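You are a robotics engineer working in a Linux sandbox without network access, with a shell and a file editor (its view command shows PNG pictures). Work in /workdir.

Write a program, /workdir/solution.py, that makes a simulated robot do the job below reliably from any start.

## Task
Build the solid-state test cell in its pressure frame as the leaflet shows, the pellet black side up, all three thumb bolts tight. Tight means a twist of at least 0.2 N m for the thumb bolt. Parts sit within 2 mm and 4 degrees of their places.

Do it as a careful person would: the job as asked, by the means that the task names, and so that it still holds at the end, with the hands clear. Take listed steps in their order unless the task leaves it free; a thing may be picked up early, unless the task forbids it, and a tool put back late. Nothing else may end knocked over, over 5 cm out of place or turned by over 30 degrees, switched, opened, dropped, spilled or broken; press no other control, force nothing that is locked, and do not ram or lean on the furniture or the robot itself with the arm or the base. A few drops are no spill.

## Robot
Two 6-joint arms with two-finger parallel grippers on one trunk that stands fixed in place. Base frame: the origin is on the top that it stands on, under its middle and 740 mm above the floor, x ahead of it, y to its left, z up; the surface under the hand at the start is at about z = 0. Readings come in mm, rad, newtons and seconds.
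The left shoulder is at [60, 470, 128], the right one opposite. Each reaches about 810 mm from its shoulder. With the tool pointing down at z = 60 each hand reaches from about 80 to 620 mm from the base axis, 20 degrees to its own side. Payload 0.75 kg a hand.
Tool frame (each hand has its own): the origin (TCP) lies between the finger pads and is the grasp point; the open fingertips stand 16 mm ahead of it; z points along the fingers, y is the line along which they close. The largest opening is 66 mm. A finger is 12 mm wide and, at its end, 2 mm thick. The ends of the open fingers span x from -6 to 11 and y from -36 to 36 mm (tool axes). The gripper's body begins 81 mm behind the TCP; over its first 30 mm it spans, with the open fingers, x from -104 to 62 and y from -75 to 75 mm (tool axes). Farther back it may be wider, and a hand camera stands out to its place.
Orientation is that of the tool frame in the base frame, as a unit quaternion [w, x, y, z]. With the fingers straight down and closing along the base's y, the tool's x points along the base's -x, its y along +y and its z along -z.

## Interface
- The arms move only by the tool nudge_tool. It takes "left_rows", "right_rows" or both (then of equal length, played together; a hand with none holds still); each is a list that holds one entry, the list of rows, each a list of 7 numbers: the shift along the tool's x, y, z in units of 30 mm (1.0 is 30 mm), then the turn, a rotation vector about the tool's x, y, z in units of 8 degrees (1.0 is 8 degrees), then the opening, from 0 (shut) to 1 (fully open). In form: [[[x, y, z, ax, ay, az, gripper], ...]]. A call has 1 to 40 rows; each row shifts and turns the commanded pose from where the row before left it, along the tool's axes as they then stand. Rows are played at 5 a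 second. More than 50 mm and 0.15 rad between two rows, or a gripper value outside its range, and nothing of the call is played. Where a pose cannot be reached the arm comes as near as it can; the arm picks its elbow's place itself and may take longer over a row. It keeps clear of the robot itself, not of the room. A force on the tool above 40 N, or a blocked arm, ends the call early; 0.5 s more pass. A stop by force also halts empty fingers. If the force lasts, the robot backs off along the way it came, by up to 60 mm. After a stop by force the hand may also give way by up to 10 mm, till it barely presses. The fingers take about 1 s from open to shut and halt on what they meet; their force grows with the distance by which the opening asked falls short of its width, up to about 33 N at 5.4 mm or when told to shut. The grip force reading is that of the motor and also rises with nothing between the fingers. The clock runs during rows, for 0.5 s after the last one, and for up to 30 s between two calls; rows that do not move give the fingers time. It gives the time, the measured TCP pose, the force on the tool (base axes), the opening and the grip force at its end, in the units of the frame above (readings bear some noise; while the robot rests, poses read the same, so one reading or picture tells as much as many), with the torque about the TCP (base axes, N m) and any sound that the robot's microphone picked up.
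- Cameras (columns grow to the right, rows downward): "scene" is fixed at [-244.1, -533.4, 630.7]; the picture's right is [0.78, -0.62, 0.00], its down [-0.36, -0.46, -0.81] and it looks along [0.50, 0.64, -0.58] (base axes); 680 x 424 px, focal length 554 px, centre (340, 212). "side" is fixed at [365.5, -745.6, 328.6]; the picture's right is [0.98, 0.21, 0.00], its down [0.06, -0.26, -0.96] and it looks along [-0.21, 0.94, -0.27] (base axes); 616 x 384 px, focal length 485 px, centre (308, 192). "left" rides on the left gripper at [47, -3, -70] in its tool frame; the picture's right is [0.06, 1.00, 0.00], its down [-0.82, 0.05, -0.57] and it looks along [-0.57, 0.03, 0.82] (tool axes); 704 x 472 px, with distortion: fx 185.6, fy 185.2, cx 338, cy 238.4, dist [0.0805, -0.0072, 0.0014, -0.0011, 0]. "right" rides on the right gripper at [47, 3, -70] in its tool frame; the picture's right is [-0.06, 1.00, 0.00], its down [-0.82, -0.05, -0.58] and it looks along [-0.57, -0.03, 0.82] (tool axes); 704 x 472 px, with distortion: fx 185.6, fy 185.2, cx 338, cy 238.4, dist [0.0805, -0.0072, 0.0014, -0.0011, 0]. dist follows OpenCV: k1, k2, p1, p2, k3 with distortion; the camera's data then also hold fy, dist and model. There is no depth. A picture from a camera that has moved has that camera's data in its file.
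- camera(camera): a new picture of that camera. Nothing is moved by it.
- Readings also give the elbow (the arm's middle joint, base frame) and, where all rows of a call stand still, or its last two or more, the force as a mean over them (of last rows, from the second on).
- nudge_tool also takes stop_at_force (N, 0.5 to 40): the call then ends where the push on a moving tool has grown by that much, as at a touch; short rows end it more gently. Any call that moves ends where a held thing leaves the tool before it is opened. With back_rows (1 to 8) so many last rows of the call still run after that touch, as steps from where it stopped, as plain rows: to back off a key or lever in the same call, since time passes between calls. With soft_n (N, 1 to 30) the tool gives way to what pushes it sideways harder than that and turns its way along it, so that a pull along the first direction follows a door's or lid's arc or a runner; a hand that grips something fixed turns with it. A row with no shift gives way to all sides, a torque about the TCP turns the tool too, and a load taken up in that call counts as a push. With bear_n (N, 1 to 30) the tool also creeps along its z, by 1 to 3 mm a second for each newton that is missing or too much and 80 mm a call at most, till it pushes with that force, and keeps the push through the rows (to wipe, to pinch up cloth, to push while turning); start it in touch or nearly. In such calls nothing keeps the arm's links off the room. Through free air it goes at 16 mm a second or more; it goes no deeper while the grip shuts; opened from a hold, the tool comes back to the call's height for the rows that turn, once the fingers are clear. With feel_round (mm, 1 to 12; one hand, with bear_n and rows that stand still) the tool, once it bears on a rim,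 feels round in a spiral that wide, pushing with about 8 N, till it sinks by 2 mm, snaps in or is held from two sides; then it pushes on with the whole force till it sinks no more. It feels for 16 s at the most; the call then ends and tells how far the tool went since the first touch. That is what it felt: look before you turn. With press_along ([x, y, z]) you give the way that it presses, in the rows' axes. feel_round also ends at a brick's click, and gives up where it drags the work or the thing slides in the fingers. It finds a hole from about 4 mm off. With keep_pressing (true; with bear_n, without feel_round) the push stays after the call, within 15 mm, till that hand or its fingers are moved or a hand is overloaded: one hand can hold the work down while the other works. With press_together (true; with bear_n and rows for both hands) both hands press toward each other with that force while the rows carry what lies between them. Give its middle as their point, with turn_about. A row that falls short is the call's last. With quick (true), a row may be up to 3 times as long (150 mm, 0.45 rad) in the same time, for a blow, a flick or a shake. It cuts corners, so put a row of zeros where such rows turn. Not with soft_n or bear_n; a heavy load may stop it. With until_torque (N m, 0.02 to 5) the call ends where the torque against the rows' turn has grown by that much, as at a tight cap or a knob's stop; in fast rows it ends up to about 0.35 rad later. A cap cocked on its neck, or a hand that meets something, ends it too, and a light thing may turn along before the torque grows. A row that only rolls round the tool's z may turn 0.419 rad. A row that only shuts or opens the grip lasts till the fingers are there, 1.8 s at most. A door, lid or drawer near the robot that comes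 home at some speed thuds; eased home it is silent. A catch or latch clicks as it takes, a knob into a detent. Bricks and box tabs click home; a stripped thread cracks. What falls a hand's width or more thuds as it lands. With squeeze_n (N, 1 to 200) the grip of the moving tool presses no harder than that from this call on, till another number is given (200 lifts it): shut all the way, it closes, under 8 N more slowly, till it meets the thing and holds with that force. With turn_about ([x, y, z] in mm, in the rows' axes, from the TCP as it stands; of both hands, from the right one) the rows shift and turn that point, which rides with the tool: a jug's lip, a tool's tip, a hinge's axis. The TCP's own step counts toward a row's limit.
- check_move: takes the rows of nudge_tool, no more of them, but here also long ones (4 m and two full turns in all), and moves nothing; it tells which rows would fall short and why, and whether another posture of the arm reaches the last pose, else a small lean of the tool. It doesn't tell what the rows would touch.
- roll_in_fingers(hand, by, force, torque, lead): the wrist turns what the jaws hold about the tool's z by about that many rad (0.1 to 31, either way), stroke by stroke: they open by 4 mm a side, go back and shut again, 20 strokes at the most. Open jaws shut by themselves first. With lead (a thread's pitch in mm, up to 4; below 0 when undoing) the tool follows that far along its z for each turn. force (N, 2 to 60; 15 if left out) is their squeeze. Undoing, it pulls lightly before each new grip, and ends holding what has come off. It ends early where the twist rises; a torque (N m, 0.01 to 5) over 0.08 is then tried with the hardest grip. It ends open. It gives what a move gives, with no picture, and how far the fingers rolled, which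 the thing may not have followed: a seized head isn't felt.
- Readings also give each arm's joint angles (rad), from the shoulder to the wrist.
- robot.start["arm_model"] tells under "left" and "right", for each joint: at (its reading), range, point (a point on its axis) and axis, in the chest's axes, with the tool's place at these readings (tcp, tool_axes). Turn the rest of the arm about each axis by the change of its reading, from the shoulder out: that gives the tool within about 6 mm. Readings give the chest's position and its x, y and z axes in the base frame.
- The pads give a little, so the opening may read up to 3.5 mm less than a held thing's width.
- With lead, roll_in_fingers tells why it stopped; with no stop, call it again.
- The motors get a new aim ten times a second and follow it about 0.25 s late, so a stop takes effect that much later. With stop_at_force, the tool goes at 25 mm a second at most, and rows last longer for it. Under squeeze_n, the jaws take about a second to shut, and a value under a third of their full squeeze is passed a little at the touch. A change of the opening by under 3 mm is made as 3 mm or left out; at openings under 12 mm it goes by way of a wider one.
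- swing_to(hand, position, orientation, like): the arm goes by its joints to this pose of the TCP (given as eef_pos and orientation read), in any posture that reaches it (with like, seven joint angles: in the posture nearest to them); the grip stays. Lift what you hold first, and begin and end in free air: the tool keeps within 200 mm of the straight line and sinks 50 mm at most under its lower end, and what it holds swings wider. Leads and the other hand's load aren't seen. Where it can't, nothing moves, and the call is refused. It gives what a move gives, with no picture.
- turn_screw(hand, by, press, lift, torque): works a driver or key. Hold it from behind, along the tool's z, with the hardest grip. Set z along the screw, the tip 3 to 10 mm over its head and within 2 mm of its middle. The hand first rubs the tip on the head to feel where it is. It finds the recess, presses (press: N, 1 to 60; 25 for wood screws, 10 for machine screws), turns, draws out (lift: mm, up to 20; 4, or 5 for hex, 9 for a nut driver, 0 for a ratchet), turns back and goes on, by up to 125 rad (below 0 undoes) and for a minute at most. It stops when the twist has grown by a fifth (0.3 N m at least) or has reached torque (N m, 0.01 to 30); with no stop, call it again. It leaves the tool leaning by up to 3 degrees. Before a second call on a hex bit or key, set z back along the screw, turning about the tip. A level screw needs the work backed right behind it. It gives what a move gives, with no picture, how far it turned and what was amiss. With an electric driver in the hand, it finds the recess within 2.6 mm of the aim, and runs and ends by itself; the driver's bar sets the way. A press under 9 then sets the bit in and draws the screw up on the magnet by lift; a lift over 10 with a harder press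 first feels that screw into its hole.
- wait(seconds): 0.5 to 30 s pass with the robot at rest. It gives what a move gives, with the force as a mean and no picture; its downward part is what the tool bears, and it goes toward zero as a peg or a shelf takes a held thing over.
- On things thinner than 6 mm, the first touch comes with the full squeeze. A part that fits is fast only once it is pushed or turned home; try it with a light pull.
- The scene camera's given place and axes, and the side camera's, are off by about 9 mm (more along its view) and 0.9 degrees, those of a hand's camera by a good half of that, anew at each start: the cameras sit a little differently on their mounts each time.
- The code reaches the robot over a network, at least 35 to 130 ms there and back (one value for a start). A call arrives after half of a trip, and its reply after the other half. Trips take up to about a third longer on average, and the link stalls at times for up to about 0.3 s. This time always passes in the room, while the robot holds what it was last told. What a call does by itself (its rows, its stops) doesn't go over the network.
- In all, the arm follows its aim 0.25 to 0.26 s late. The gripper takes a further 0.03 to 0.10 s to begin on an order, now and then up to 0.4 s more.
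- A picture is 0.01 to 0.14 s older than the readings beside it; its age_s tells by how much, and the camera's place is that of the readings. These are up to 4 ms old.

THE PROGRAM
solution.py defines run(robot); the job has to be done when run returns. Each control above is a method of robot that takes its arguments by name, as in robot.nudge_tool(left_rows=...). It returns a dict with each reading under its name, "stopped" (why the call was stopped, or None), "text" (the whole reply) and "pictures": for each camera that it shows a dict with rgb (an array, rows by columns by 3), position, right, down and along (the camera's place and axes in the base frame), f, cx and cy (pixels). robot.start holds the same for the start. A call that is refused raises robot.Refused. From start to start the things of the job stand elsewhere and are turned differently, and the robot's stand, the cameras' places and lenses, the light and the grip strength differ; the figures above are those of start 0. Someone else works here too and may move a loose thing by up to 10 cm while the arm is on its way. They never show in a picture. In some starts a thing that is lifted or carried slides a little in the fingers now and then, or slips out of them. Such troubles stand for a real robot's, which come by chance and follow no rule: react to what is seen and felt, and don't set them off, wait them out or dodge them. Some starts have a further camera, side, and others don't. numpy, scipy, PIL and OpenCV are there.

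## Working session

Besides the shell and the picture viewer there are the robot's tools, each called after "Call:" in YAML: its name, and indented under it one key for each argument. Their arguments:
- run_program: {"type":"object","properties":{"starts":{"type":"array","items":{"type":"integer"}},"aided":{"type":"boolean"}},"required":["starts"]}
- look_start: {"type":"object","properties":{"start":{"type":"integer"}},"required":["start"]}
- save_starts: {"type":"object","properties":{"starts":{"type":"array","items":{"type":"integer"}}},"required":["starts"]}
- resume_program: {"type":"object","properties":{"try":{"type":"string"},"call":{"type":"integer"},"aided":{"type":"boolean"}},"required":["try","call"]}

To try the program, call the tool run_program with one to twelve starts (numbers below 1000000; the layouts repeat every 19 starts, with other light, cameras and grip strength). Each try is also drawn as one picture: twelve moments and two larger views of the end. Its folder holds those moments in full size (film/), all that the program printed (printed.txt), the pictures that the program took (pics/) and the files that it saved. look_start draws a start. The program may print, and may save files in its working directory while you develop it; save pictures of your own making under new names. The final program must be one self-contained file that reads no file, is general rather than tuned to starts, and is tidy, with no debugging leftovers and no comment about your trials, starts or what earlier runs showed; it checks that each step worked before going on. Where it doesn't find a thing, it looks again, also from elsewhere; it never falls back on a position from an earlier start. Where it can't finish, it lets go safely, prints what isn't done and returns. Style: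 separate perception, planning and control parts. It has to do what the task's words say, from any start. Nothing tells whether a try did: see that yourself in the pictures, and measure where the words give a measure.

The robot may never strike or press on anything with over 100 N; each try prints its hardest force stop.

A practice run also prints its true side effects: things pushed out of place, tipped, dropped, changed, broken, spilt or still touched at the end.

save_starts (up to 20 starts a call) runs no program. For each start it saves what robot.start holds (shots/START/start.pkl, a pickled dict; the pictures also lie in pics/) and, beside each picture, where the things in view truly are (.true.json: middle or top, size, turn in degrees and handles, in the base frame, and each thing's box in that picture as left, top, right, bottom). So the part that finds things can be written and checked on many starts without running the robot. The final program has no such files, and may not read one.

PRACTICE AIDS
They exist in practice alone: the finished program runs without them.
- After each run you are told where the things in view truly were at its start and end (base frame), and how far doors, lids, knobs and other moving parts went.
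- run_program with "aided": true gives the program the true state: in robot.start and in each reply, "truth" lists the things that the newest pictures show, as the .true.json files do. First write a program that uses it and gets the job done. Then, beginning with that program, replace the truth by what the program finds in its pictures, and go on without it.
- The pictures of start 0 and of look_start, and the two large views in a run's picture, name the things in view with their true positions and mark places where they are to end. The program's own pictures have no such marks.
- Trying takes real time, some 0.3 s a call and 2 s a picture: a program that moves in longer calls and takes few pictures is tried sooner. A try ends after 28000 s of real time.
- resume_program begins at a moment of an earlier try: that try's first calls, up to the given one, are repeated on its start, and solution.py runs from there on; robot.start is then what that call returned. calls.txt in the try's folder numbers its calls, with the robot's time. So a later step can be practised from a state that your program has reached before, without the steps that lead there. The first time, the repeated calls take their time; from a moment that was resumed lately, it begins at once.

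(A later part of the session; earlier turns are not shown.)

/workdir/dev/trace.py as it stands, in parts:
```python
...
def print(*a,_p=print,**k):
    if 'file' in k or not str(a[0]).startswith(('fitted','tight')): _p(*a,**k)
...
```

Call:
run_program:
  starts: [200,201,202,203,204,205,206,207,208,209,210,211]

```text
start 200: the program ran to its end; ended at 1755 s after 1363 calls; force stops 0; side effects: none; picture: runs/036_start200/film.png
truly, at the start (base frame, mm): pressure frame base middle [341.0, -12.0, 11.0], turned -113.0 degrees; white insulator cup middle [148.0, -66.0, 7.0], turned -15.0 degrees; steel piston middle [237.0, 168.0, 19.0], turned -168.0 degrees; seal ring middle [350.0, 179.0, 24.0], turned -90.0 degrees; cell body middle [91.0, -5.0, 19.0], turned -93.0 degrees; steel jacket middle [196.0, 56.0, 12.0], turned 65.0 degrees; cell pellet middle [350.0, 223.0, 25.0], turned -90.0 degrees; seal ring middle [350.0, 133.0, 24.0], turned -90.0 degrees; brass piston middle [500.0, 212.0, 12.0], turned 117.0 degrees; black insulator cap middle [80.0, -137.0, 7.0], turned 74.0 degrees; pressure plate middle [201.0, -359.0, 14.0], turned -100.0 degrees; spacer sleeve middle [324.0, -224.0, 54.0], turned -67.0 degrees; spacer sleeve middle [344.0, -271.0, 54.0], turned -67.0 degrees; spacer sleeve middle [365.0, -319.0, 54.0], turned -67.0 degrees; thumb bolt middle [367.0, -205.0, 63.0], turned -67.0 degrees; thumb bolt middle [389.0, -253.0, 63.0], turned -67.0 degrees
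truly, at the end (base frame, mm): pressure frame base middle [340.0, -13.0, 11.0], turned -113.0 degrees; white insulator cup middle [340.0, -13.0, 24.0], turned 33.0 degrees; steel piston middle [340.0, -12.0, 46.0], turned -169.0 degrees; seal ring middle [340.0, -12.0, 80.0], turned -119.0 degrees; cell body middle [340.0, -12.0, 61.0], turned -109.0 degrees; steel jacket middle [340.0, -11.0, 60.0], turned 49.0 degrees; seal ring middle [340.0, -12.0, 41.0], turned -105.0 degrees; brass piston middle [341.0, -12.0, 83.0], turned 161.0 degrees; pressure plate middle [351.0, -18.0, 115.0], turned -113.0 degrees; spacer sleeve middle [335.0, 32.0, 61.0], turned -18.0 degrees; spacer sleeve middle [304.0, -40.0, 61.0], turned -39.0 degrees; spacer sleeve middle [382.0, -31.0, 61.0], turned -97.0 degrees; thumb bolt middle [304.0, -40.0, 69.0], turned 71.0 degrees; thumb bolt middle [382.0, -31.0, 69.0], turned 70.0 degrees; thumb bolt middle [335.0, 32.0, 69.0], turned 65.0 degrees; notepad middle [518.0, -600.0, 4.0], turned -95.0 degrees
fitted: white cup
fitted: steel piston
fitted: lower seal ring
fitted: cell body
fitted: steel jacket
fitted: pellet
trouble: the upper seal ring has left the fingers
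fitted: upper seal ring
fitted: brass piston
fitted: black cap
fitted: spacer sleeve
fitted: spacer sleeve
fitted: spacer sleeve
fitted: pressure plate
fitted: thumb bolt
fitted: thumb bolt
fitted: thumb bolt
tight: thumb bolt
tight: thumb bolt
tight: thumb bolt

start 201: the program ran to its end; ended at 1761 s after 1290 calls; force stops 0; side effects: none; picture: runs/036_start201/film.png
truly, at the start (base frame, mm): pressure frame base middle [177.0, -76.0, 11.0], turned -170.0 degrees; white insulator cup middle [46.0, 242.0, 7.0], turned 150.0 degrees; steel piston middle [330.0, 239.0, 19.0], turned 158.0 degrees; seal ring middle [200.0, 114.0, 24.0], turned -90.0 degrees; cell body middle [229.0, 313.0, 19.0], turned -124.0 degrees; steel jacket middle [-66.0, 168.0, 12.0], turned 12.0 degrees; cell pellet middle [200.0, 158.0, 25.0], turned -90.0 degrees; seal ring middle [200.0, 68.0, 24.0], turned -90.0 degrees; brass piston middle [104.0, 138.0, 12.0], turned 173.0 degrees; black insulator cap middle [87.0, 44.0, 7.0], turned 110.0 degrees; pressure plate middle [-37.0, -327.0, 14.0], turned 175.0 degrees; spacer sleeve middle [161.0, -227.0, 54.0], turned -112.0 degrees; spacer sleeve middle [141.0, -275.0, 54.0], turned -112.0 degrees; spacer sleeve middle [122.0, -323.0, 54.0], turned -112.0 degrees; thumb bolt middle [204.0, -245.0, 63.0], turned -112.0 degrees; thumb bolt middle [186.0, -295.0, 63.0], turned -112.0 degrees
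truly, at the end (base frame, mm): pressure frame base middle [177.0, -76.0, 11.0], turned -170.0 degrees; white insulator cup middle [177.0, -76.0, 24.0], turned -151.0 degrees; steel piston middle [177.0, -75.0, 46.0], turned -153.0 degrees; seal ring middle [177.0, -75.0, 80.0], turned -2.0 degrees; cell body middle [177.0, -75.0, 61.0], turned -48.0 degrees; steel jacket middle [177.0, -76.0, 60.0], turned 96.0 degrees; cell pellet middle [177.0, -75.0, 68.0], turned 21.0 degrees; seal ring middle [177.0, -75.0, 41.0], turned -150.0 degrees; brass piston middle [177.0, -75.0, 83.0], turned -157.0 degrees; black insulator cap middle [177.0, -75.0, 98.0], turned 126.0 degrees; pressure plate middle [166.0, -72.0, 115.0], turned 70.0 degrees; spacer sleeve middle [134.0, -60.0, 61.0], turned 130.0 degrees; spacer sleeve middle [211.0, -47.0, 61.0], turned -173.0 degrees; spacer sleeve middle [184.0, -120.0, 61.0], turned -141.0 degrees; thumb bolt middle [134.0, -60.0, 69.0], turned 101.0 degrees; thumb bolt middle [185.0, -120.0, 69.0], turned 23.0 degrees
fitted: white cup
fitted: steel piston
fitted: lower seal ring
fitted: cell body
fitted: steel jacket
fitted: pellet
fitted: upper seal ring
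fitted: brass piston
fitted: black cap
trouble: the right arm has fallen short
fitted: spacer sleeve
fitted: spacer sleeve
fitted: spacer sleeve
fitted: pressure plate
fitted: thumb bolt
fitted: thumb bolt
fitted: thumb bolt
tight: thumb bolt
tight: thumb bolt
tight: thumb bolt

start 202: the program ran to its end; ended at 2334 s after 1533 calls; force stops 0; side effects: none; picture: runs/036_start202/film.png
truly, at the start (base frame, mm): pressure frame base middle [140.0, 78.0, 11.0], turned 23.0 degrees; white insulator cup middle [-18.0, 104.0, 7.0], turned 158.0 degrees; steel piston middle [94.0, -92.0, 19.0], turned 114.0 degrees; seal ring middle [276.0, 244.0, 24.0], turned -93.0 degrees; cell body middle [188.0, 426.0, 19.0], turned 0.0 degrees; steel jacket middle [221.0, -58.0, 12.0], turned 16.0 degrees; cell pellet middle [279.0, 288.0, 25.0], turned -93.0 degrees; seal ring middle [274.0, 198.0, 24.0], turned -93.0 degrees; brass piston middle [139.0, 333.0, 12.0], turned 53.0 degrees; black insulator cap middle [335.0, -318.0, 7.0], turned 1.0 degrees; pressure plate middle [176.0, -219.0, 14.0], turned 32.0 degrees; spacer sleeve middle [303.0, -43.0, 54.0], turned -89.0 degrees; spacer sleeve middle [305.0, -95.0, 54.0], turned -89.0 degrees; spacer sleeve middle [306.0, -147.0, 54.0], turned -89.0 degrees; thumb bolt middle [350.0, -43.0, 63.0], turned -89.0 degrees; thumb bolt middle [353.0, -96.0, 63.0], turned -89.0 degrees
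truly, at the end (base frame, mm): pressure frame base middle [140.0, 79.0, 11.0], turned 23.0 degrees; white insulator cup middle [140.0, 79.0, 24.0], turned -168.0 degrees; steel piston middle [140.0, 78.0, 46.0], turned 113.0 degrees; seal ring middle [140.0, 79.0, 80.0], turned -49.0 degrees; cell body middle [140.0, 78.0, 61.0], turned -17.0 degrees; steel jacket middle [140.0, 79.0, 60.0], turned -44.0 degrees; cell pellet middle [140.0, 79.0, 68.0], turned -51.0 degrees; seal ring middle [140.0, 78.0, 41.0], turned -50.0 degrees; brass piston middle [140.0, 79.0, 83.0], turned 96.0 degrees; black insulator cap middle [140.0, 79.0, 98.0], turned -46.0 degrees; pressure plate middle [151.0, 77.0, 115.0], turned -97.0 degrees; spacer sleeve middle [123.0, 120.0, 61.0], turned -147.0 degrees; spacer sleeve middle [113.0, 43.0, 61.0], turned 165.0 degrees; spacer sleeve middle [185.0, 73.0, 61.0], turned -133.0 degrees; thumb bolt middle [123.0, 120.0, 69.0], turned -29.0 degrees; thumb bolt middle [113.0, 43.0, 69.0], turned -62.0 degrees
fitted: white cup
fitted: steel piston
fitted: lower seal ring
fitted: cell body
fitted: steel jacket
fitted: pellet
fitted: upper seal ring
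fitted: brass piston
fitted: black cap
fitted: spacer sleeve
fitted: spacer sleeve
fitted: spacer sleeve
fitted: pressure plate
fitted: thumb bolt
fitted: thumb bolt
fitted: thumb bolt
tight: thumb bolt
tight: thumb bolt
trouble: a thumb bolt turns but doesn't get tight
tight: thumb bolt

start 203: the program ran to its end; ended at 1657 s after 1216 calls; force stops 0; side effects: none; picture: runs/036_start203/film.png
truly, at the start (base frame, mm): pressure frame base middle [199.0, -55.0, 11.0], turned -5.0 degrees; white insulator cup middle [182.0, 82.0, 7.0], turned 103.0 degrees; steel piston middle [29.0, 151.0, 19.0], turned 45.0 degrees; seal ring middle [328.0, 121.0, 24.0], turned -94.0 degrees; cell body middle [210.0, 350.0, 19.0], turned -123.0 degrees; steel jacket middle [226.0, 205.0, 12.0], turned 130.0 degrees; cell pellet middle [331.0, 165.0, 25.0], turned -94.0 degrees; seal ring middle [326.0, 75.0, 24.0], turned -94.0 degrees; brass piston middle [200.0, 281.0, 12.0], turned -8.0 degrees; black insulator cap middle [81.0, 81.0, 7.0], turned -151.0 degrees; pressure plate middle [149.0, -204.0, 14.0], turned 100.0 degrees; spacer sleeve middle [304.0, -225.0, 54.0], turned -95.0 degrees; spacer sleeve middle [299.0, -277.0, 54.0], turned -95.0 degrees; spacer sleeve middle [295.0, -329.0, 54.0], turned -95.0 degrees; thumb bolt middle [350.0, -230.0, 63.0], turned -95.0 degrees; thumb bolt middle [348.0, -282.0, 63.0], turned -95.0 degrees
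truly, at the end (base frame, mm): pressure frame base middle [199.0, -55.0, 11.0], turned -5.0 degrees; white insulator cup middle [199.0, -56.0, 24.0], turned 164.0 degrees; steel piston middle [199.0, -56.0, 46.0], turned 76.0 degrees; seal ring middle [199.0, -56.0, 80.0], turned -69.0 degrees; cell body middle [199.0, -56.0, 61.0], turned -95.0 degrees; steel jacket middle [199.0, -56.0, 60.0], turned -171.0 degrees; seal ring middle [199.0, -56.0, 41.0], turned -50.0 degrees; brass piston middle [199.0, -56.0, 83.0], turned 51.0 degrees; pressure plate middle [189.0, -60.0, 115.0], turned 115.0 degrees; spacer sleeve middle [236.0, -81.0, 61.0], turned 38.0 degrees; spacer sleeve middle [158.0, -75.0, 61.0], turned -81.0 degrees; spacer sleeve middle [203.0, -10.0, 61.0], turned -33.0 degrees; thumb bolt middle [236.0, -81.0, 69.0], turned 38.0 degrees; thumb bolt middle [203.0, -11.0, 69.0], turned 58.0 degrees; thumb bolt middle [158.0, -74.0, 69.0], turned -20.0 degrees; notepad middle [468.0, -650.0, 4.0], turned -95.0 degrees
fitted: white cup
fitted: steel piston
fitted: lower seal ring
fitted: cell body
fitted: steel jacket
fitted: pellet
fitted: upper seal ring
fitted: brass piston
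fitted: black cap
fitted: spacer sleeve
fitted: spacer sleeve
fitted: spacer sleeve
fitted: pressure plate
fitted: thumb bolt
fitted: thumb bolt
fitted: thumb bolt
tight: thumb bolt
tight: thumb bolt
tight: thumb bolt

start 204: the program ran to its end; ended at 2052 s after 1580 calls; force stops 0; side effects: none; picture: runs/036_start204/film.png
truly, at the start (base frame, mm): pressure frame base middle [296.0, 0.0, 11.0], turned 107.0 degrees; white insulator cup middle [171.0, 311.0, 7.0], turned -58.0 degrees; steel piston middle [73.0, 161.0, 19.0], turned 34.0 degrees; seal ring middle [304.0, 169.0, 24.0], turned -77.0 degrees; cell body middle [398.0, 270.0, 19.0], turned -111.0 degrees; steel jacket middle [132.0, 18.0, 12.0], turned 0.0 degrees; cell pellet middle [294.0, 212.0, 25.0], turned -77.0 degrees; seal ring middle [315.0, 125.0, 24.0], turned -77.0 degrees; brass piston middle [275.0, 335.0, 12.0], turned 178.0 degrees; black insulator cap middle [185.0, -221.0, 7.0], turned 34.0 degrees; pressure plate middle [1.0, -208.0, 14.0], turned -136.0 degrees; spacer sleeve middle [257.0, -120.0, 54.0], turned -87.0 degrees; spacer sleeve middle [259.0, -172.0, 54.0], turned -87.0 degrees; spacer sleeve middle [262.0, -224.0, 54.0], turned -87.0 degrees; thumb bolt middle [303.0, -118.0, 63.0], turned -87.0 degrees; thumb bolt middle [308.0, -171.0, 63.0], turned -87.0 degrees
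truly, at the end (base frame, mm): pressure frame base middle [295.0, 0.0, 11.0], turned 107.0 degrees; white insulator cup middle [295.0, -1.0, 24.0], turned 18.0 degrees; steel piston middle [295.0, -1.0, 46.0], turned 19.0 degrees; seal ring middle [295.0, -1.0, 80.0], turned 31.0 degrees; cell body middle [295.0, -1.0, 61.0], turned -81.0 degrees; steel jacket middle [294.0, -1.0, 60.0], turned 104.0 degrees; seal ring middle [295.0, -1.0, 41.0], turned -78.0 degrees; brass piston middle [295.0, -1.0, 83.0], turned 146.0 degrees; black insulator cap middle [295.0, -1.0, 98.0], turned -123.0 degrees; pressure plate middle [304.0, -8.0, 115.0], turned -134.0 degrees; spacer sleeve middle [328.0, -31.0, 61.0], turned 17.0 degrees; spacer sleeve middle [253.0, -13.0, 61.0], turned -73.0 degrees; spacer sleeve middle [306.0, 44.0, 61.0], turned -56.0 degrees; thumb bolt middle [328.0, -31.0, 69.0], turned 31.0 degrees; thumb bolt middle [252.0, -13.0, 69.0], turned 77.0 degrees; thumb bolt middle [306.0, 43.0, 69.0], turned 54.0 degrees
fitted: white cup
fitted: steel piston
fitted: lower seal ring
fitted: cell body
fitted: steel jacket
fitted: pellet
trouble: the upper seal ring has left the fingers
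trouble: the upper seal ring is not where it was
trouble: the upper seal ring is not where it was
trouble: the upper seal ring is not where it was
trouble: the upper seal ring has left the fingers
trouble: the upper seal ring is not where it was
trouble: the upper seal ring is not where it was
trouble: the upper seal ring is not where it was
fitted: upper seal ring
fitted: brass piston
fitted: black cap
fitted: spacer sleeve
fitted: spacer sleeve
fitted: spacer sleeve
trouble: the pressure plate is not where it was
fitted: pressure plate
fitted: thumb bolt
fitted: thumb bolt
fitted: thumb bolt
tight: thumb bolt
tight: thumb bolt
tight: thumb bolt

start 205: the program ran to its end; ended at 2088 s after 1579 calls; force stops 0; side effects: none; picture: runs/036_start205/film.png
truly, at the start (base frame, mm): pressure frame base middle [233.0, 55.0, 11.0], turned -92.0 degrees; white insulator cup middle [90.0, 127.0, 7.0], turned 110.0 degrees; steel piston middle [-44.0, 178.0, 19.0], turned -55.0 degrees; seal ring middle [281.0, 216.0, 24.0], turned -100.0 degrees; cell body middle [143.0, 209.0, 19.0], turned 129.0 degrees; steel jacket middle [406.0, 243.0, 12.0], turned 83.0 degrees; cell pellet middle [289.0, 259.0, 25.0], turned -100.0 degrees; seal ring middle [273.0, 170.0, 24.0], turned -100.0 degrees; brass piston middle [166.0, 346.0, 12.0], turned 132.0 degrees; black insulator cap middle [161.0, -77.0, 7.0], turned 58.0 degrees; pressure plate middle [71.0, -237.0, 14.0], turned 52.0 degrees; spacer sleeve middle [215.0, -211.0, 54.0], turned -72.0 degrees; spacer sleeve middle [231.0, -260.0, 54.0], turned -72.0 degrees; spacer sleeve middle [247.0, -310.0, 54.0], turned -72.0 degrees; thumb bolt middle [259.0, -197.0, 63.0], turned -72.0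 degrees; thumb bolt middle [277.0, -247.0, 63.0], turned -72.0 degrees
truly, at the end (base frame, mm): pressure frame base middle [233.0, 55.0, 11.0], turned -92.0 degrees; white insulator cup middle [233.0, 55.0, 24.0], turned 51.0 degrees; seal ring middle [234.0, 55.0, 80.0], turned -114.0 degrees; cell body middle [233.0, 55.0, 61.0], turned 144.0 degrees; steel jacket middle [233.0, 55.0, 60.0], turned 54.0 degrees; cell pellet middle [234.0, 55.0, 68.0], turned -127.0 degrees; seal ring middle [233.0, 55.0, 41.0], turned -98.0 degrees; brass piston middle [234.0, 55.0, 83.0], turned 146.0 degrees; black insulator cap middle [233.0, 55.0, 98.0], turned 56.0 degrees; pressure plate middle [228.0, 64.0, 115.0], turned 28.0 degrees; spacer sleeve middle [209.0, 17.0, 61.0], turned -32.0 degrees; spacer sleeve middle [212.0, 94.0, 61.0], turned 39.0 degrees; spacer sleeve middle [278.0, 53.0, 61.0], turned -101.0 degrees; thumb bolt middle [209.0, 16.0, 69.0], turned 43.0 degrees; thumb bolt middle [278.0, 53.0, 69.0], turned 49.0 degrees; thumb bolt middle [212.0, 94.0, 69.0], turned 107.0 degrees
fitted: white cup
fitted: steel piston
fitted: lower seal ring
fitted: cell body
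fitted: steel jacket
fitted: pellet
fitted: upper seal ring
fitted: brass piston
trouble: the right arm was stopped: stopped in row 7 (right hand): the held thing left the tool; the commanded pose is now the measured one
fitted: black cap
trouble: the spacer sleeve won't go in
fitted: spacer sleeve
fitted: spacer sleeve
fitted: spacer sleeve
fitted: pressure plate
fitted: thumb bolt
fitted: thumb bolt
fitted: thumb bolt
tight: thumb bolt
tight: thumb bolt
tight: thumb bolt

start 206: the program ran to its end; ended at 1581 s after 1127 calls; force stops 0; side effects: none; picture: runs/036_start206/film.png
truly, at the start (base frame, mm): pressure frame base middle [262.0, 109.0, 11.0], turned -61.0 degrees; white insulator cup middle [334.0, 270.0, 7.0], turned -84.0 degrees; steel piston middle [246.0, 250.0, 19.0], turned -103.0 degrees; seal ring middle [406.0, 235.0, 24.0], turned -88.0 degrees; cell body middle [181.0, 277.0, 19.0], turned -125.0 degrees; steel jacket middle [111.0, 49.0, 12.0], turned 99.0 degrees; cell pellet middle [404.0, 279.0, 25.0], turned -88.0 degrees; seal ring middle [408.0, 189.0, 24.0], turned -88.0 degrees; brass piston middle [405.0, 397.0, 12.0], turned 85.0 degrees; black insulator cap middle [303.0, -245.0, 7.0], turned -87.0 degrees; pressure plate middle [253.0, -94.0, 14.0], turned 176.0 degrees; spacer sleeve middle [400.0, -106.0, 54.0], turned -93.0 degrees; spacer sleeve middle [397.0, -158.0, 54.0], turned -93.0 degrees; spacer sleeve middle [394.0, -210.0, 54.0], turned -93.0 degrees; thumb bolt middle [446.0, -110.0, 63.0], turned -93.0 degrees; thumb bolt middle [445.0, -162.0, 63.0], turned -93.0 degrees
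truly, at the end (base frame, mm): pressure frame base middle [262.0, 109.0, 11.0], turned -61.0 degrees; white insulator cup middle [262.0, 109.0, 24.0], turned -162.0 degrees; steel piston middle [263.0, 109.0, 46.0], turned -119.0 degrees; seal ring middle [262.0, 110.0, 80.0], turned -119.0 degrees; cell body middle [262.0, 110.0, 61.0], turned -119.0 degrees; steel jacket middle [262.0, 110.0, 60.0], turned 56.0 degrees; cell pellet middle [262.0, 109.0, 68.0], turned -116.0 degrees; seal ring middle [263.0, 109.0, 41.0], turned -102.0 degrees; brass piston middle [263.0, 110.0, 83.0], turned 39.0 degrees; black insulator cap middle [263.0, 110.0, 98.0], turned -58.0 degrees; pressure plate middle [262.0, 98.0, 115.0], turned 179.0 degrees; spacer sleeve middle [224.0, 132.0, 61.0], turned -94.0 degrees; spacer sleeve middle [302.0, 131.0, 61.0], turned -149.0 degrees; spacer sleeve middle [262.0, 64.0, 61.0], turned -48.0 degrees; thumb bolt middle [302.0, 131.0, 69.0], turned 25.0 degrees; thumb bolt middle [262.0, 64.0, 69.0], turned 71.0 degrees
trouble: the white cup is not where it was
fitted: white cup
fitted: steel piston
fitted: lower seal ring
fitted: cell body
fitted: steel jacket
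fitted: pellet
fitted: upper seal ring
fitted: brass piston
fitted: black cap
fitted: spacer sleeve
fitted: spacer sleeve
fitted: spacer sleeve
fitted: pressure plate
fitted: thumb bolt
fitted: thumb bolt
fitted: thumb bolt
tight: thumb bolt
tight: thumb bolt
tight: thumb bolt

start 207: the program ran to its end; ended at 2135 s after 1430 calls; force stops 0; side effects: none; picture: runs/036_start207/film.png
truly, at the start (base frame, mm): pressure frame base middle [159.0, -12.0, 11.0], turned -71.0 degrees; white insulator cup middle [112.0, 173.0, 7.0], turned 66.0 degrees; steel piston middle [293.0, -1.0, 19.0], turned 160.0 degrees; seal ring middle [265.0, 234.0, 24.0], turned -81.0 degrees; cell body middle [92.0, 331.0, 19.0], turned -36.0 degrees; steel jacket middle [174.0, 131.0, 12.0], turned -1.0 degrees; cell pellet middle [258.0, 277.0, 25.0], turned -81.0 degrees; seal ring middle [272.0, 188.0, 24.0], turned -81.0 degrees; brass piston middle [287.0, 60.0, 12.0], turned 107.0 degrees; black insulator cap middle [319.0, -74.0, 7.0], turned -110.0 degrees; pressure plate middle [-27.0, -166.0, 14.0], turned -87.0 degrees; spacer sleeve middle [182.0, -165.0, 54.0], turned -73.0 degrees; spacer sleeve middle [198.0, -215.0, 54.0], turned -73.0 degrees; spacer sleeve middle [213.0, -264.0, 54.0], turned -73.0 degrees; thumb bolt middle [227.0, -152.0, 63.0], turned -73.0 degrees; thumb bolt middle [245.0, -202.0, 63.0], turned -73.0 degrees
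truly, at the end (base frame, mm): pressure frame base middle [159.0, -12.0, 11.0], turned -71.0 degrees; white insulator cup middle [159.0, -12.0, 24.0], turned 68.0 degrees; steel piston middle [159.0, -12.0, 46.0], turned 73.0 degrees; seal ring middle [159.0, -12.0, 80.0], turned -20.0 degrees; cell body middle [159.0, -12.0, 61.0], turned 25.0 degrees; steel jacket middle [159.0, -12.0, 60.0], turned -82.0 degrees; cell pellet middle [158.0, -12.0, 68.0], turned -61.0 degrees; seal ring middle [159.0, -12.0, 41.0], turned -6.0 degrees; brass piston middle [159.0, -13.0, 83.0], turned -164.0 degrees; black insulator cap middle [159.0, -12.0, 98.0], turned 83.0 degrees; pressure plate middle [157.0, -23.0, 115.0], turned 168.0 degrees; spacer sleeve middle [150.0, -56.0, 61.0], turned -11.0 degrees; spacer sleeve middle [125.0, 18.0, 61.0], turned -2.0 degrees; spacer sleeve middle [202.0, 3.0, 61.0], turned -60.0 degrees; thumb bolt middle [202.0, 3.0, 69.0], turned 62.0 degrees; thumb bolt middle [150.0, -56.0, 69.0], turned -4.0 degrees
fitted: white cup
fitted: steel piston
fitted: lower seal ring
fitted: cell body
trouble: the left arm was stopped: stopped in row 6 (left hand): the held thing left the tool; the commanded pose is now the measured one
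fitted: steel jacket
fitted: pellet
fitted: upper seal ring
fitted: brass piston
fitted: black cap
fitted: spacer sleeve
fitted: spacer sleeve
fitted: spacer sleeve
fitted: pressure plate
fitted: thumb bolt
fitted: thumb bolt
fitted: thumb bolt
tight: thumb bolt
tight: thumb bolt
tight: thumb bolt

start 208: the program ran to its end; ended at 1617 s after 1162 calls; force stops 0; side effects: none; picture: runs/036_start208/film.png
truly, at the start (base frame, mm): pressure frame base middle [289.0, -37.0, 11.0], turned -72.0 degrees; white insulator cup middle [311.0, 106.0, 7.0], turned 154.0 degrees; steel piston middle [186.0, 224.0, 19.0], turned 162.0 degrees; seal ring middle [415.0, 170.0, 24.0], turned -87.0 degrees; cell body middle [153.0, 14.0, 19.0], turned 52.0 degrees; steel jacket middle [415.0, 13.0, 12.0], turned 165.0 degrees; cell pellet middle [412.0, 214.0, 25.0], turned -87.0 degrees; seal ring middle [417.0, 125.0, 24.0], turned -87.0 degrees; brass piston middle [414.0, -90.0, 12.0], turned 146.0 degrees; black insulator cap middle [235.0, -265.0, 7.0], turned -159.0 degrees; pressure plate middle [124.0, -109.0, 14.0], turned 20.0 degrees; spacer sleeve middle [390.0, -207.0, 54.0], turned -89.0 degrees; spacer sleeve middle [391.0, -259.0, 54.0], turned -89.0 degrees; spacer sleeve middle [392.0, -311.0, 54.0], turned -89.0 degrees; thumb bolt middle [437.0, -207.0, 63.0], turned -89.0 degrees; thumb bolt middle [440.0, -260.0, 63.0], turned -89.0 degrees
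truly, at the end (base frame, mm): pressure frame base middle [289.0, -37.0, 11.0], turned -72.0 degrees; white insulator cup middle [289.0, -37.0, 24.0], turned 154.0 degrees; steel piston middle [289.0, -37.0, 46.0], turned 163.0 degrees; seal ring middle [289.0, -37.0, 80.0], turned -100.0 degrees; cell body middle [289.0, -37.0, 61.0], turned 112.0 degrees; steel jacket middle [289.0, -37.0, 60.0], turned 152.0 degrees; cell pellet middle [289.0, -37.0, 68.0], turned -114.0 degrees; seal ring middle [289.0, -37.0, 41.0], turned -101.0 degrees; brass piston middle [289.0, -37.0, 83.0], turned 160.0 degrees; black insulator cap middle [289.0, -37.0, 98.0], turned -144.0 degrees; pressure plate middle [300.0, -34.0, 115.0], turned -72.0 degrees; spacer sleeve middle [280.0, -81.0, 61.0], turned -45.0 degrees; spacer sleeve middle [332.0, -23.0, 61.0], turned -62.0 degrees; spacer sleeve middle [256.0, -7.0, 61.0], turned 15.0 degrees; thumb bolt middle [280.0, -81.0, 69.0], turned -120.0 degrees; thumb bolt middle [332.0, -23.0, 69.0], turned 62.0 degrees
fitted: white cup
fitted: steel piston
fitted: lower seal ring
fitted: cell body
fitted: steel jacket
fitted: pellet
fitted: upper seal ring
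fitted: brass piston
fitted: black cap
fitted: spacer sleeve
fitted: spacer sleeve
fitted: spacer sleeve
fitted: pressure plate
fitted: thumb bolt
fitted: thumb bolt
fitted: thumb bolt
tight: thumb bolt
tight: thumb bolt
tight: thumb bolt

start 209: the program ran to its end; ended at 2242 s after 1395 calls; force stops 0; side effects: none; picture: runs/036_start209/film.png
truly, at the start (base frame, mm): pressure frame base middle [244.0, 105.0, 11.0], turned 1.0 degrees; white insulator cup middle [195.0, 322.0, 7.0], turned -180.0 degrees; steel piston middle [198.0, 261.0, 19.0], turned 146.0 degrees; seal ring middle [324.0, 256.0, 24.0], turned -91.0 degrees; cell body middle [-4.0, 295.0, 19.0], turned 170.0 degrees; steel jacket middle [136.0, -28.0, 12.0], turned 67.0 degrees; cell pellet middle [325.0, 300.0, 25.0], turned -91.0 degrees; seal ring middle [323.0, 210.0, 24.0], turned -91.0 degrees; brass piston middle [318.0, 545.0, 12.0], turned -144.0 degrees; black insulator cap middle [391.0, -222.0, 7.0], turned -67.0 degrees; pressure plate middle [111.0, -152.0, 14.0], turned -51.0 degrees; spacer sleeve middle [252.0, -25.0, 54.0], turned -87.0 degrees; spacer sleeve middle [255.0, -77.0, 54.0], turned -87.0 degrees; spacer sleeve middle [258.0, -129.0, 54.0], turned -87.0 degrees; thumb bolt middle [299.0, -23.0, 63.0], turned -87.0 degrees; thumb bolt middle [304.0, -76.0, 63.0], turned -87.0 degrees
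truly, at the end (base frame, mm): pressure frame base middle [244.0, 105.0, 11.0], turned 1.0 degrees; white insulator cup middle [243.0, 105.0, 24.0], turned -146.0 degrees; steel piston middle [243.0, 105.0, 46.0], turned 145.0 degrees; cell body middle [243.0, 105.0, 61.0], turned -89.0 degrees; steel jacket middle [243.0, 105.0, 60.0], turned -2.0 degrees; brass piston middle [243.0, 104.0, 83.0], turned 135.0 degrees; black insulator cap middle [243.0, 104.0, 98.0], turned -23.0 degrees; pressure plate middle [253.0, 99.0, 115.0], turned -120.0 degrees; spacer sleeve middle [243.0, 150.0, 61.0], turned -146.0 degrees; spacer sleeve middle [205.0, 82.0, 61.0], turned -172.0 degrees; spacer sleeve middle [283.0, 83.0, 61.0], turned -40.0 degrees; thumb bolt middle [298.0, -23.0, 63.0], turned -93.0 degrees; thumb bolt middle [304.0, -76.0, 63.0], turned -87.0 degrees; thumb bolt middle [307.0, -128.0, 63.0], turned -87.0 degrees; notepad middle [468.0, -450.0, 4.0], turned -95.0 degrees; cell parts board middle [324.0, 277.0, 13.0], turned -91.0 degrees
fitted: white cup
trouble: the steel piston is not where it was
trouble: the left arm was stopped: stopped (left hand): the held thing left the tool; the commanded pose is now the measured one
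fitted: steel piston
fitted: lower seal ring
fitted: cell body
trouble: the right arm was stopped: stopped in row 6 (right hand): the held thing left the tool; the commanded pose is now the measured one
fitted: steel jacket
fitted: pellet
fitted: upper seal ring
fitted: brass piston
fitted: black cap
fitted: spacer sleeve
fitted: spacer sleeve
fitted: spacer sleeve
fitted: pressure plate
trouble: the left arm was stopped: stopped in row 6 (left hand): the held thing left the tool; the commanded pose is now the measured one
trouble: the thumb bolt is not where it was
trouble: the thumb bolt is not where it was
trouble: the thumb bolt is not where it was
trouble: the thumb bolt can't be found
trouble: the thumb bolt is not where it was
trouble: the thumb bolt can't be found
trouble: the thumb bolt is not where it was
trouble: the thumb bolt is not where it was
Stopped because the thumb bolt is not where it was. Not done: fit the thumb bolt, fit the thumb bolt, fit the thumb bolt, tighten a thumb bolt, tighten a thumb bolt, tighten a thumb bolt.

start 210: the program ran to its end; ended at 1869 s after 1284 calls; force stops 0; side effects: none; picture: runs/036_start210/film.png
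truly, at the start (base frame, mm): pressure frame base middle [186.0, -66.0, 11.0], turned -82.0 degrees; white insulator cup middle [189.0, 56.0, 7.0], turned 18.0 degrees; steel piston middle [480.0, 173.0, 19.0], turned 80.0 degrees; seal ring middle [289.0, 118.0, 24.0], turned -99.0 degrees; cell body middle [397.0, 232.0, 19.0], turned 17.0 degrees; steel jacket middle [27.0, 134.0, 12.0], turned 56.0 degrees; cell pellet middle [296.0, 162.0, 25.0], turned -99.0 degrees; seal ring middle [282.0, 73.0, 24.0], turned -99.0 degrees; brass piston middle [203.0, 141.0, 12.0], turned -153.0 degrees; black insulator cap middle [300.0, -133.0, 7.0], turned 128.0 degrees; pressure plate middle [4.0, -272.0, 14.0], turned -81.0 degrees; spacer sleeve middle [177.0, -284.0, 54.0], turned -68.0 degrees; spacer sleeve middle [197.0, -332.0, 54.0], turned -68.0 degrees; spacer sleeve middle [216.0, -380.0, 54.0], turned -68.0 degrees; thumb bolt middle [221.0, -267.0, 63.0], turned -68.0 degrees; thumb bolt middle [242.0, -315.0, 63.0], turned -68.0 degrees
truly, at the end (base frame, mm): pressure frame base middle [186.0, -66.0, 11.0], turned -83.0 degrees; white insulator cup middle [187.0, -66.0, 24.0], turned 80.0 degrees; steel piston middle [186.0, -67.0, 46.0], turned 20.0 degrees; cell body middle [186.0, -67.0, 61.0], turned 63.0 degrees; steel jacket middle [186.0, -67.0, 60.0], turned 131.0 degrees; brass piston middle [186.0, -66.0, 83.0], turned 130.0 degrees; black insulator cap middle [186.0, -66.0, 98.0], turned 141.0 degrees; pressure plate middle [198.0, -65.0, 115.0], turned -83.0 degrees; spacer sleeve middle [169.0, -107.0, 61.0], turned -27.0 degrees; spacer sleeve middle [231.0, -60.0, 61.0], turned -70.0 degrees; spacer sleeve middle [159.0, -30.0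, 61.0], turned -131.0 degrees; thumb bolt middle [169.0, -108.0, 69.0], turned 77.0 degrees; thumb bolt middle [231.0, -60.0, 69.0], turned 71.0 degrees; thumb bolt middle [159.0, -30.0, 69.0], turned 19.0 degrees; bolt holder middle [219.0, -323.0, 15.0], turned -68.0 degrees; notepad middle [468.0, -650.0, 4.0], turned -95.0 degrees
fitted: white cup
fitted: steel piston
fitted: lower seal ring
fitted: cell body
fitted: steel jacket
fitted: pellet
fitted: upper seal ring
fitted: brass piston
fitted: black cap
fitted: spacer sleeve
fitted: spacer sleeve
fitted: spacer sleeve
fitted: pressure plate
fitted: thumb bolt
fitted: thumb bolt
fitted: thumb bolt
tight: thumb bolt
tight: thumb bolt
tight: thumb bolt

start 211: the program ran to its end; ended at 1657 s after 1148 calls; force stops 0; side effects: none; picture: runs/036_start211/film.png
truly, at the start (base frame, mm): pressure frame base middle [210.0, 23.0, 11.0], turned -77.0 degrees; white insulator cup middle [164.0, 289.0, 7.0], turned 29.0 degrees; steel piston middle [454.0, 232.0, 19.0], turned 30.0 degrees; seal ring middle [300.0, 216.0, 24.0], turned -72.0 degrees; cell body middle [36.0, 155.0, 19.0], turned -61.0 degrees; steel jacket middle [373.0, 9.0, 12.0], turned 177.0 degrees; cell pellet middle [286.0, 257.0, 25.0], turned -72.0 degrees; seal ring middle [315.0, 172.0, 24.0], turned -72.0 degrees; brass piston middle [271.0, -115.0, 12.0], turned 139.0 degrees; black insulator cap middle [204.0, -120.0, 7.0], turned 102.0 degrees; pressure plate middle [9.0, -246.0, 14.0], turned 172.0 degrees; spacer sleeve middle [273.0, -213.0, 54.0], turned -78.0 degrees; spacer sleeve middle [283.0, -263.0, 54.0], turned -78.0 degrees; spacer sleeve middle [293.0, -314.0, 54.0], turned -78.0 degrees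; thumb bolt middle [318.0, -204.0, 63.0], turned -78.0 degrees; thumb bolt middle [331.0, -255.0, 63.0], turned -78.0 degrees
truly, at the end (base frame, mm): pressure frame base middle [210.0, 23.0, 11.0], turned -77.0 degrees; white insulator cup middle [210.0, 23.0, 24.0], turned 0.0 degrees; steel piston middle [210.0, 23.0, 46.0], turned -45.0 degrees; seal ring middle [210.0, 23.0, 80.0], turned -102.0 degrees; cell body middle [210.0, 23.0, 61.0], turned -106.0 degrees; steel jacket middle [210.0, 22.0, 60.0], turned 162.0 degrees; cell pellet middle [210.0, 23.0, 68.0], turned -112.0 degrees; seal ring middle [210.0, 23.0, 41.0], turned -101.0 degrees; brass piston middle [210.0, 23.0, 83.0], turned 140.0 degrees; black insulator cap middle [210.0, 23.0, 98.0], turned 132.0 degrees; pressure plate middle [207.0, 13.0, 115.0], turned 163.0 degrees; spacer sleeve middle [197.0, -19.0, 61.0], turned -34.0 degrees; spacer sleeve middle [254.0, 33.0, 61.0], turned -79.0 degrees; spacer sleeve middle [180.0, 57.0, 61.0], turned 11.0 degrees; thumb bolt middle [197.0, -19.0, 69.0], turned 72.0 degrees; thumb bolt middle [254.0, 33.0, 69.0], turned -103.0 degrees
fitted: white cup
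fitted: steel piston
fitted: lower seal ring
fitted: cell body
fitted: steel jacket
fitted: pellet
fitted: upper seal ring
fitted: brass piston
fitted: black cap
fitted: spacer sleeve
fitted: spacer sleeve
fitted: spacer sleeve
fitted: pressure plate
fitted: thumb bolt
fitted: thumb bolt
fitted: thumb bolt
tight: thumb bolt
tight: thumb bolt
tight: thumb bolt
```

```bash
cd /workdir; ls runs/036_start209; ls runs/036_start209/pics | grep png | tail -75 | tr '\n' ' '; echo; awk '$2>1150' runs/036_start209/calls.txt | grep -n camera | awk '{printf "%s:%s ", $1,$2}' | cut -c1-1500; head -5 runs/036_start209/calls.txt; cat runs/036_start209/pics/$(ls runs/036_start209/pics | grep json | tail -1)
```

```text
calls.txt
film
film.png
pics
printed.txt
solution.py
596_left.png 600_left.png 605_left.png 608_left.png 613_left.png 633_left.png 640_left.png 645_right.png 650_right.png 652_right.png 657_right.png 672_right.png 678_right.png 683_left.png 690_left.png 693_left.png 698_left.png 714_left.png 720_left.png 723_left.png 732_left.png 736_left.png 741_left.png 760_left.png 766_left.png 772_right.png 777_right.png 779_right.png 784_right.png 798_right.png 804_right.png 808_right.png 815_right.png 817_right.png 822_right.png 838_right.png 844_right.png 850_left.png 853_left.png 856_left.png 863_left.png 868_left.png 879_left.png 882_left.png 885_left.png 888_left.png 891_left.png 894_left.png 897_left.png 900_left.png 903_left.png 906_left.png 910_left.png 913_left.png 918_right.png 921_right.png 924_right.png 927_right.png 930_right.png 933_right.png 936_right.png 939_right.png 942_right.png 948_left.png 954_left.png 963_left.png 972_left.png 975_left.png 978_left.png 981_left.png 984_left.png 987_left.png 991_left.png 994_left.png 997_left.png 
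3:854:1153.4 6:857:1156.5 9:860:1159.7 14:865:1168.7 17:868:1172.0 20:871:1174.8 23:874:1180.8 26:877:1184.0 29:880:1187.3 32:883:1195.2 35:886:1198.2 38:889:1201.5 43:894:1240.7 49:900:1247.1 58:909:1255.6 67:918:1271.0 70:921:1275.3 73:924:1279.5 76:927:1293.0 79:930:1296.3 82:933:1299.2 85:936:1305.0 88:939:1308.3 91:942:1311.5 94:945:1319.4 97:948:1322.5 100:951:1325.8 105:956:1334.7 108:959:1338.0 111:962:1340.9 114:965:1346.8 117:968:1350.1 120:971:1353.3 123:974:1361.2 126:977:1364.2 129:980:1367.5 134:985:1406.7 142:993:1415.2 145:996:1419.6 148:999:1423.8 151:1002:1437.8 154:1005:1441.0 157:1008:1443.9 160:1011:1450.0 163:1014:1453.2 166:1017:1456.5 169:1020:1464.4 172:1023:1467.4 175:1026:1470.7 180:1031:1479.6 183:1034:1482.9 186:1037:1485.7 189:1040:1491.6 192:1043:1494.9 195:1046:1498.2 198:1049:1506.1 201:1052:1509.2 204:1055:1512.4 207:1058:1548.9 215:1066:1561.2 218:1069:1565.5 221:1072:1569.7 226:1077:1588.6 229:1080:1592.0 232:1083:1594.8 235:1086:1600.8 238:1089:1604.1 241:1092:1607.4 244:1095:1615.3 247:1098:1618.4 250:1101:1621.7 255:1106:1630.7 258:1109:1634.0 261:1112:1636.8 264:1115:1642.7 267:1118:1646.0 270:1121:1649.2 273:1124:1657.2 276:1127:1660.2 279:1130:1663.6 284:1135:1701.8 287:1138:1704.7 290:1141:1711.6 293:1144:1715.1 296:1147:1723.0 299:1150:1726.1 302:1153:1729.6 307:1158:1738.5 310:1161:1741.3 313:1164:1748.2 316:1167:1751.8 319:1170:1759.7 322:1173:1762.8 325:1176:1766.2 330:1181:1808.4 338:1189:1820.8 341:1192:1825.1 344:1195:1829.5 3
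1 1.4 s nudge_tool
2 1.6 s camera
3 3.1 s nudge_tool
4 3.3 s camera
5 4.9 s nudge_tool
{"position": [187.0, 323.1, 259.7], "right": [-0.085, -0.9958, -0.032], "down": [-0.4752, 0.0123, 0.8798], "along": [-0.8757, 0.09, -0.4743], "f": 185.6, "cx": 338.0, "cy": 238.4, "fy": 185.2, "dist": [0.0805, -0.0072, 0.0014, -0.0011, 0], "model": "radial", "age_s": 0.04}
```

View /workdir/runs/036_start209/film.png

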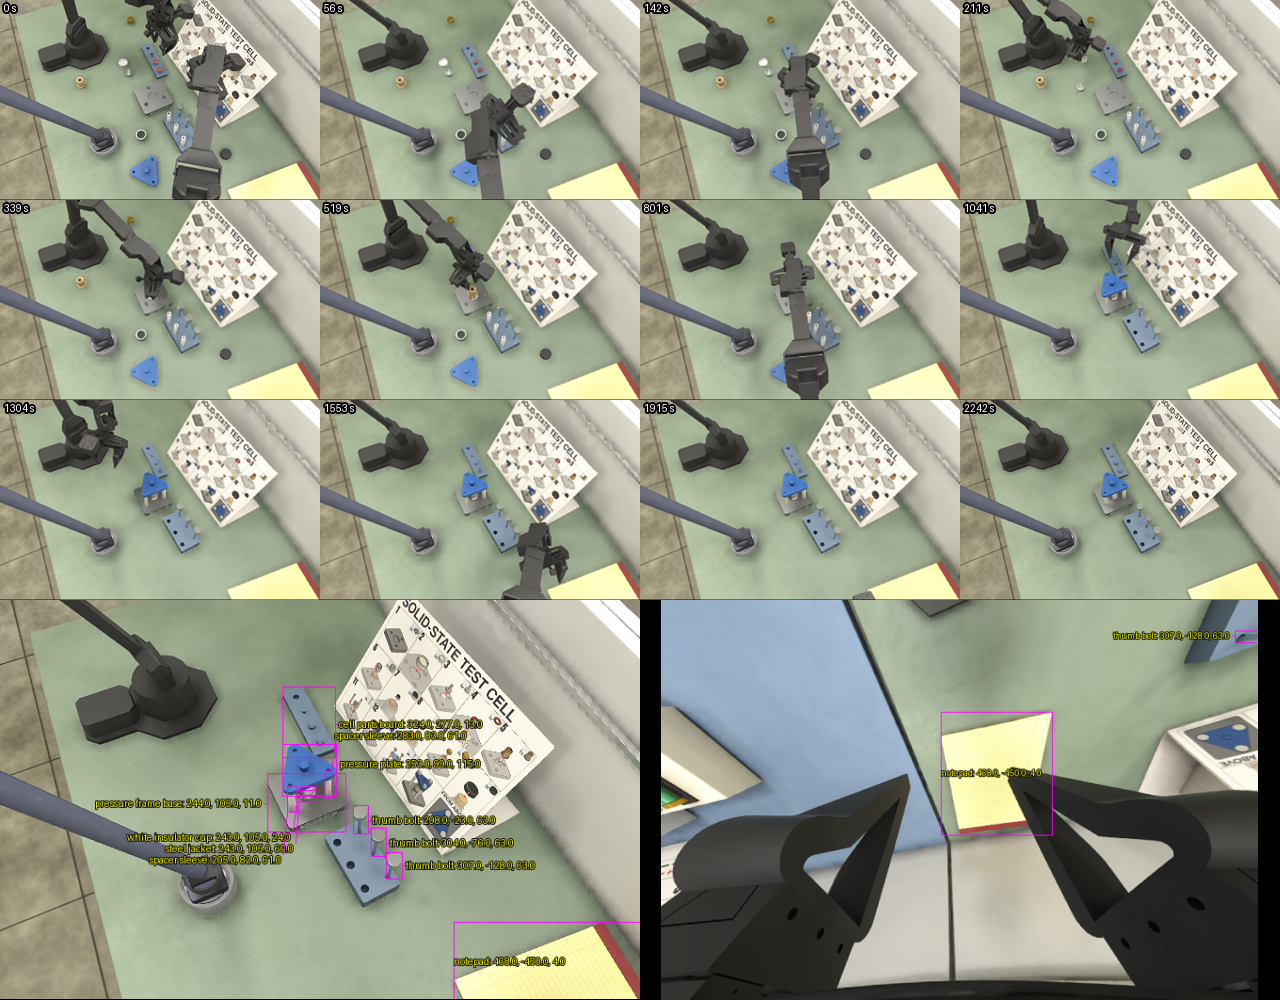

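```bash
cd /workdir; awk '$2>960 && $2<1160' runs/036_start209/calls.txt | awk '{printf "%s:%s:%s ", $1,$2,substr($4,1,3)}' | cut -c1-2600; echo; python3 - <<'EOF'
import glob,os,cv2,numpy as np,json
d='/workdir/runs/036_start209/'
files=sorted((f for f in glob.glob(d+'pics/*.png') if not os.path.basename(f).startswith('000')),key=lambda f:int(os.path.basename(f).split('_')[0]))
cams=[l.split() for l in open(d+'calls.txt') if 'camera' in l]
print(len(files),len(cams))
sel=[(f,c) for f,c in zip(files,cams) if 1000<float(c[1])<1260]
for i,(f,c) in enumerate(sel): print(i,os.path.basename(f),c[0],c[1],json.load(open(f[:-3]+'json'))['position'])
EOF
```

```text
733:962.7:nud 734:963.5:swi 735:963.7:cam 736:965.4:nud 737:966.2:swi 738:967.1:swi 739:967.9:swi 740:968.8:swi 741:969.6:swi 742:970.5:swi 743:971.3:swi 744:972.2:swi 745:973.0:swi 746:973.9:swi 747:974.7:swi 748:975.6:swi 749:975.7:cam 750:977.1:swi 751:978.3:nud 752:980.2:nud 753:981.0:swi 754:983.3:nud 755:983.4:cam 756:987.8:nud 757:988.6:swi 758:988.7:cam 759:990.2:nud 760:992.6:nud 761:993.4:swi 762:994.3:swi 763:995.1:swi 764:996.0:swi 765:996.1:cam 766:998.2:nud 767:998.3:cam 768:1000.2:nud 769:1001.1:swi 770:1006.6:nud 771:1007.4:swi 772:1007.6:cam 773:1009.1:nud 774:1009.9:swi 775:1010.8:swi 776:1011.6:swi 777:1012.5:swi 778:1013.4:swi 779:1014.2:swi 780:1015.0:swi 781:1015.9:swi 782:1016.7:swi 783:1017.6:swi 784:1018.4:swi 785:1019.3:swi 786:1020.1:swi 787:1021.0:swi 788:1021.1:cam 789:1022.1:swi 790:1023.3:nud 791:1025.1:nud 792:1026.0:swi 793:1028.0:nud 794:1028.2:cam 795:1034.4:nud 796:1035.2:swi 797:1041.0:nud 798:1041.8:swi 799:1042.0:cam 800:1046.3:nud 801:1047.1:swi 802:1047.3:cam 803:1066.8:nud 804:1067.7:swi 805:1067.8:cam 806:1069.2:nud 807:1071.5:nud 808:1072.3:swi 809:1073.2:swi 810:1074.0:swi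 811:1074.9:swi 812:1075.0:cam 813:1075.9:swi 814:1076.7:swi 815:1077.6:swi 816:1080.2:nud 817:1080.3:cam 818:1083.0:nud 819:1083.9:swi 820:1085.1:nud 821:1087.8:nud 822:1088.6:swi 823:1089.5:swi 824:1091.1:nud 825:1097.0:nud 826:1097.9:swi 827:1098.0:cam 828:1102.5:nud 829:1103.3:swi 830:1103.5:cam 831:1109.2:nud 832:1110.0:swi 833:1110.2:cam 834:1126.0:nud 835:1126.8:swi 836:1127.0:cam 837:1129.3:nud 838:1130.1:swi 839:1130.2:cam 840:1132.1:nud 841:1133.0:swi 842:1133.1:cam 843:1138.0:nud 844:1138.8:swi 845:1139.0:cam 846:1141.2:nud 847:1142.1:swi 848:1142.2:cam 849:1144.5:nud 850:1145.4:swi 851:1145.5:cam 852:1152.5:nud 853:1153.3:swi 854:1153.4:cam 855:1155.5:nud 856:1156.3:swi 857:1156.5:cam 858:1158.8:nud 859:1159.6:swi 860:1159.7:cam 

303 303
0 822_right.png 772 1007.6 [214.3, 39.9, 206.2]
1 838_right.png 788 1021.1 [213.1, 41.4, 185.0]
2 844_right.png 794 1028.2 [213.9, 41.6, 222.6]
3 850_left.png 799 1042.0 [354.1, 201.7, 218.0]
4 853_left.png 802 1047.3 [179.0, 232.4, 219.1]
5 856_left.png 805 1067.8 [276.2, 19.0, 232.1]
6 863_left.png 812 1075.0 [274.5, 17.0, 194.9]
7 868_left.png 817 1080.3 [273.7, 16.4, 196.9]
8 879_left.png 827 1098.0 [329.4, -21.8, 256.1]
9 882_left.png 830 1103.5 [247.8, 68.8, 230.2]
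10 885_left.png 833 1110.2 [294.6, -60.2, 254.5]
11 888_left.png 836 1127.0 [201.4, 140.5, 266.4]
12 891_left.png 839 1130.2 [250.8, 167.0, 288.8]
13 894_left.png 842 1133.1 [143.2, 166.3, 289.6]
14 897_left.png 845 1139.0 [158.4, 236.6, 270.9]
15 900_left.png 848 1142.2 [187.5, 276.7, 292.0]
16 903_left.png 851 1145.5 [186.4, 323.2, 260.2]
17 906_left.png 854 1153.4 [165.9, 411.0, 291.4]
18 910_left.png 857 1156.5 [280.7, 418.7, 278.2]
19 913_left.png 860 1159.7 [265.3, 286.2, 277.5]
20 918_right.png 865 1168.7 [201.8, -140.2, 265.8]
21 921_right.png 868 1172.0 [251.5, -167.6, 289.3]
22 924_right.png 871 1174.8 [143.2, -166.3, 289.9]
23 927_right.png 874 1180.8 [156.1, -242.2, 270.5]
24 930_right.png 877 1184.0 [186.5, -282.6, 291.6]
25 933_right.png 880 1187.3 [185.5, -329.3, 259.4]
26 936_right.png 883 1195.2 [166.0, -410.7, 290.7]
27 939_right.png 886 1198.2 [279.1, -418.1, 276.7]
28 942_right.png 889 1201.5 [265.1, -287.6, 277.7]
29 948_left.png 894 1240.7 [288.0, 154.9, 156.0]
30 954_left.png 900 1247.1 [291.9, 154.7, 119.1]
31 963_left.png 909 1255.6 [293.1, 154.8, 118.9]
```

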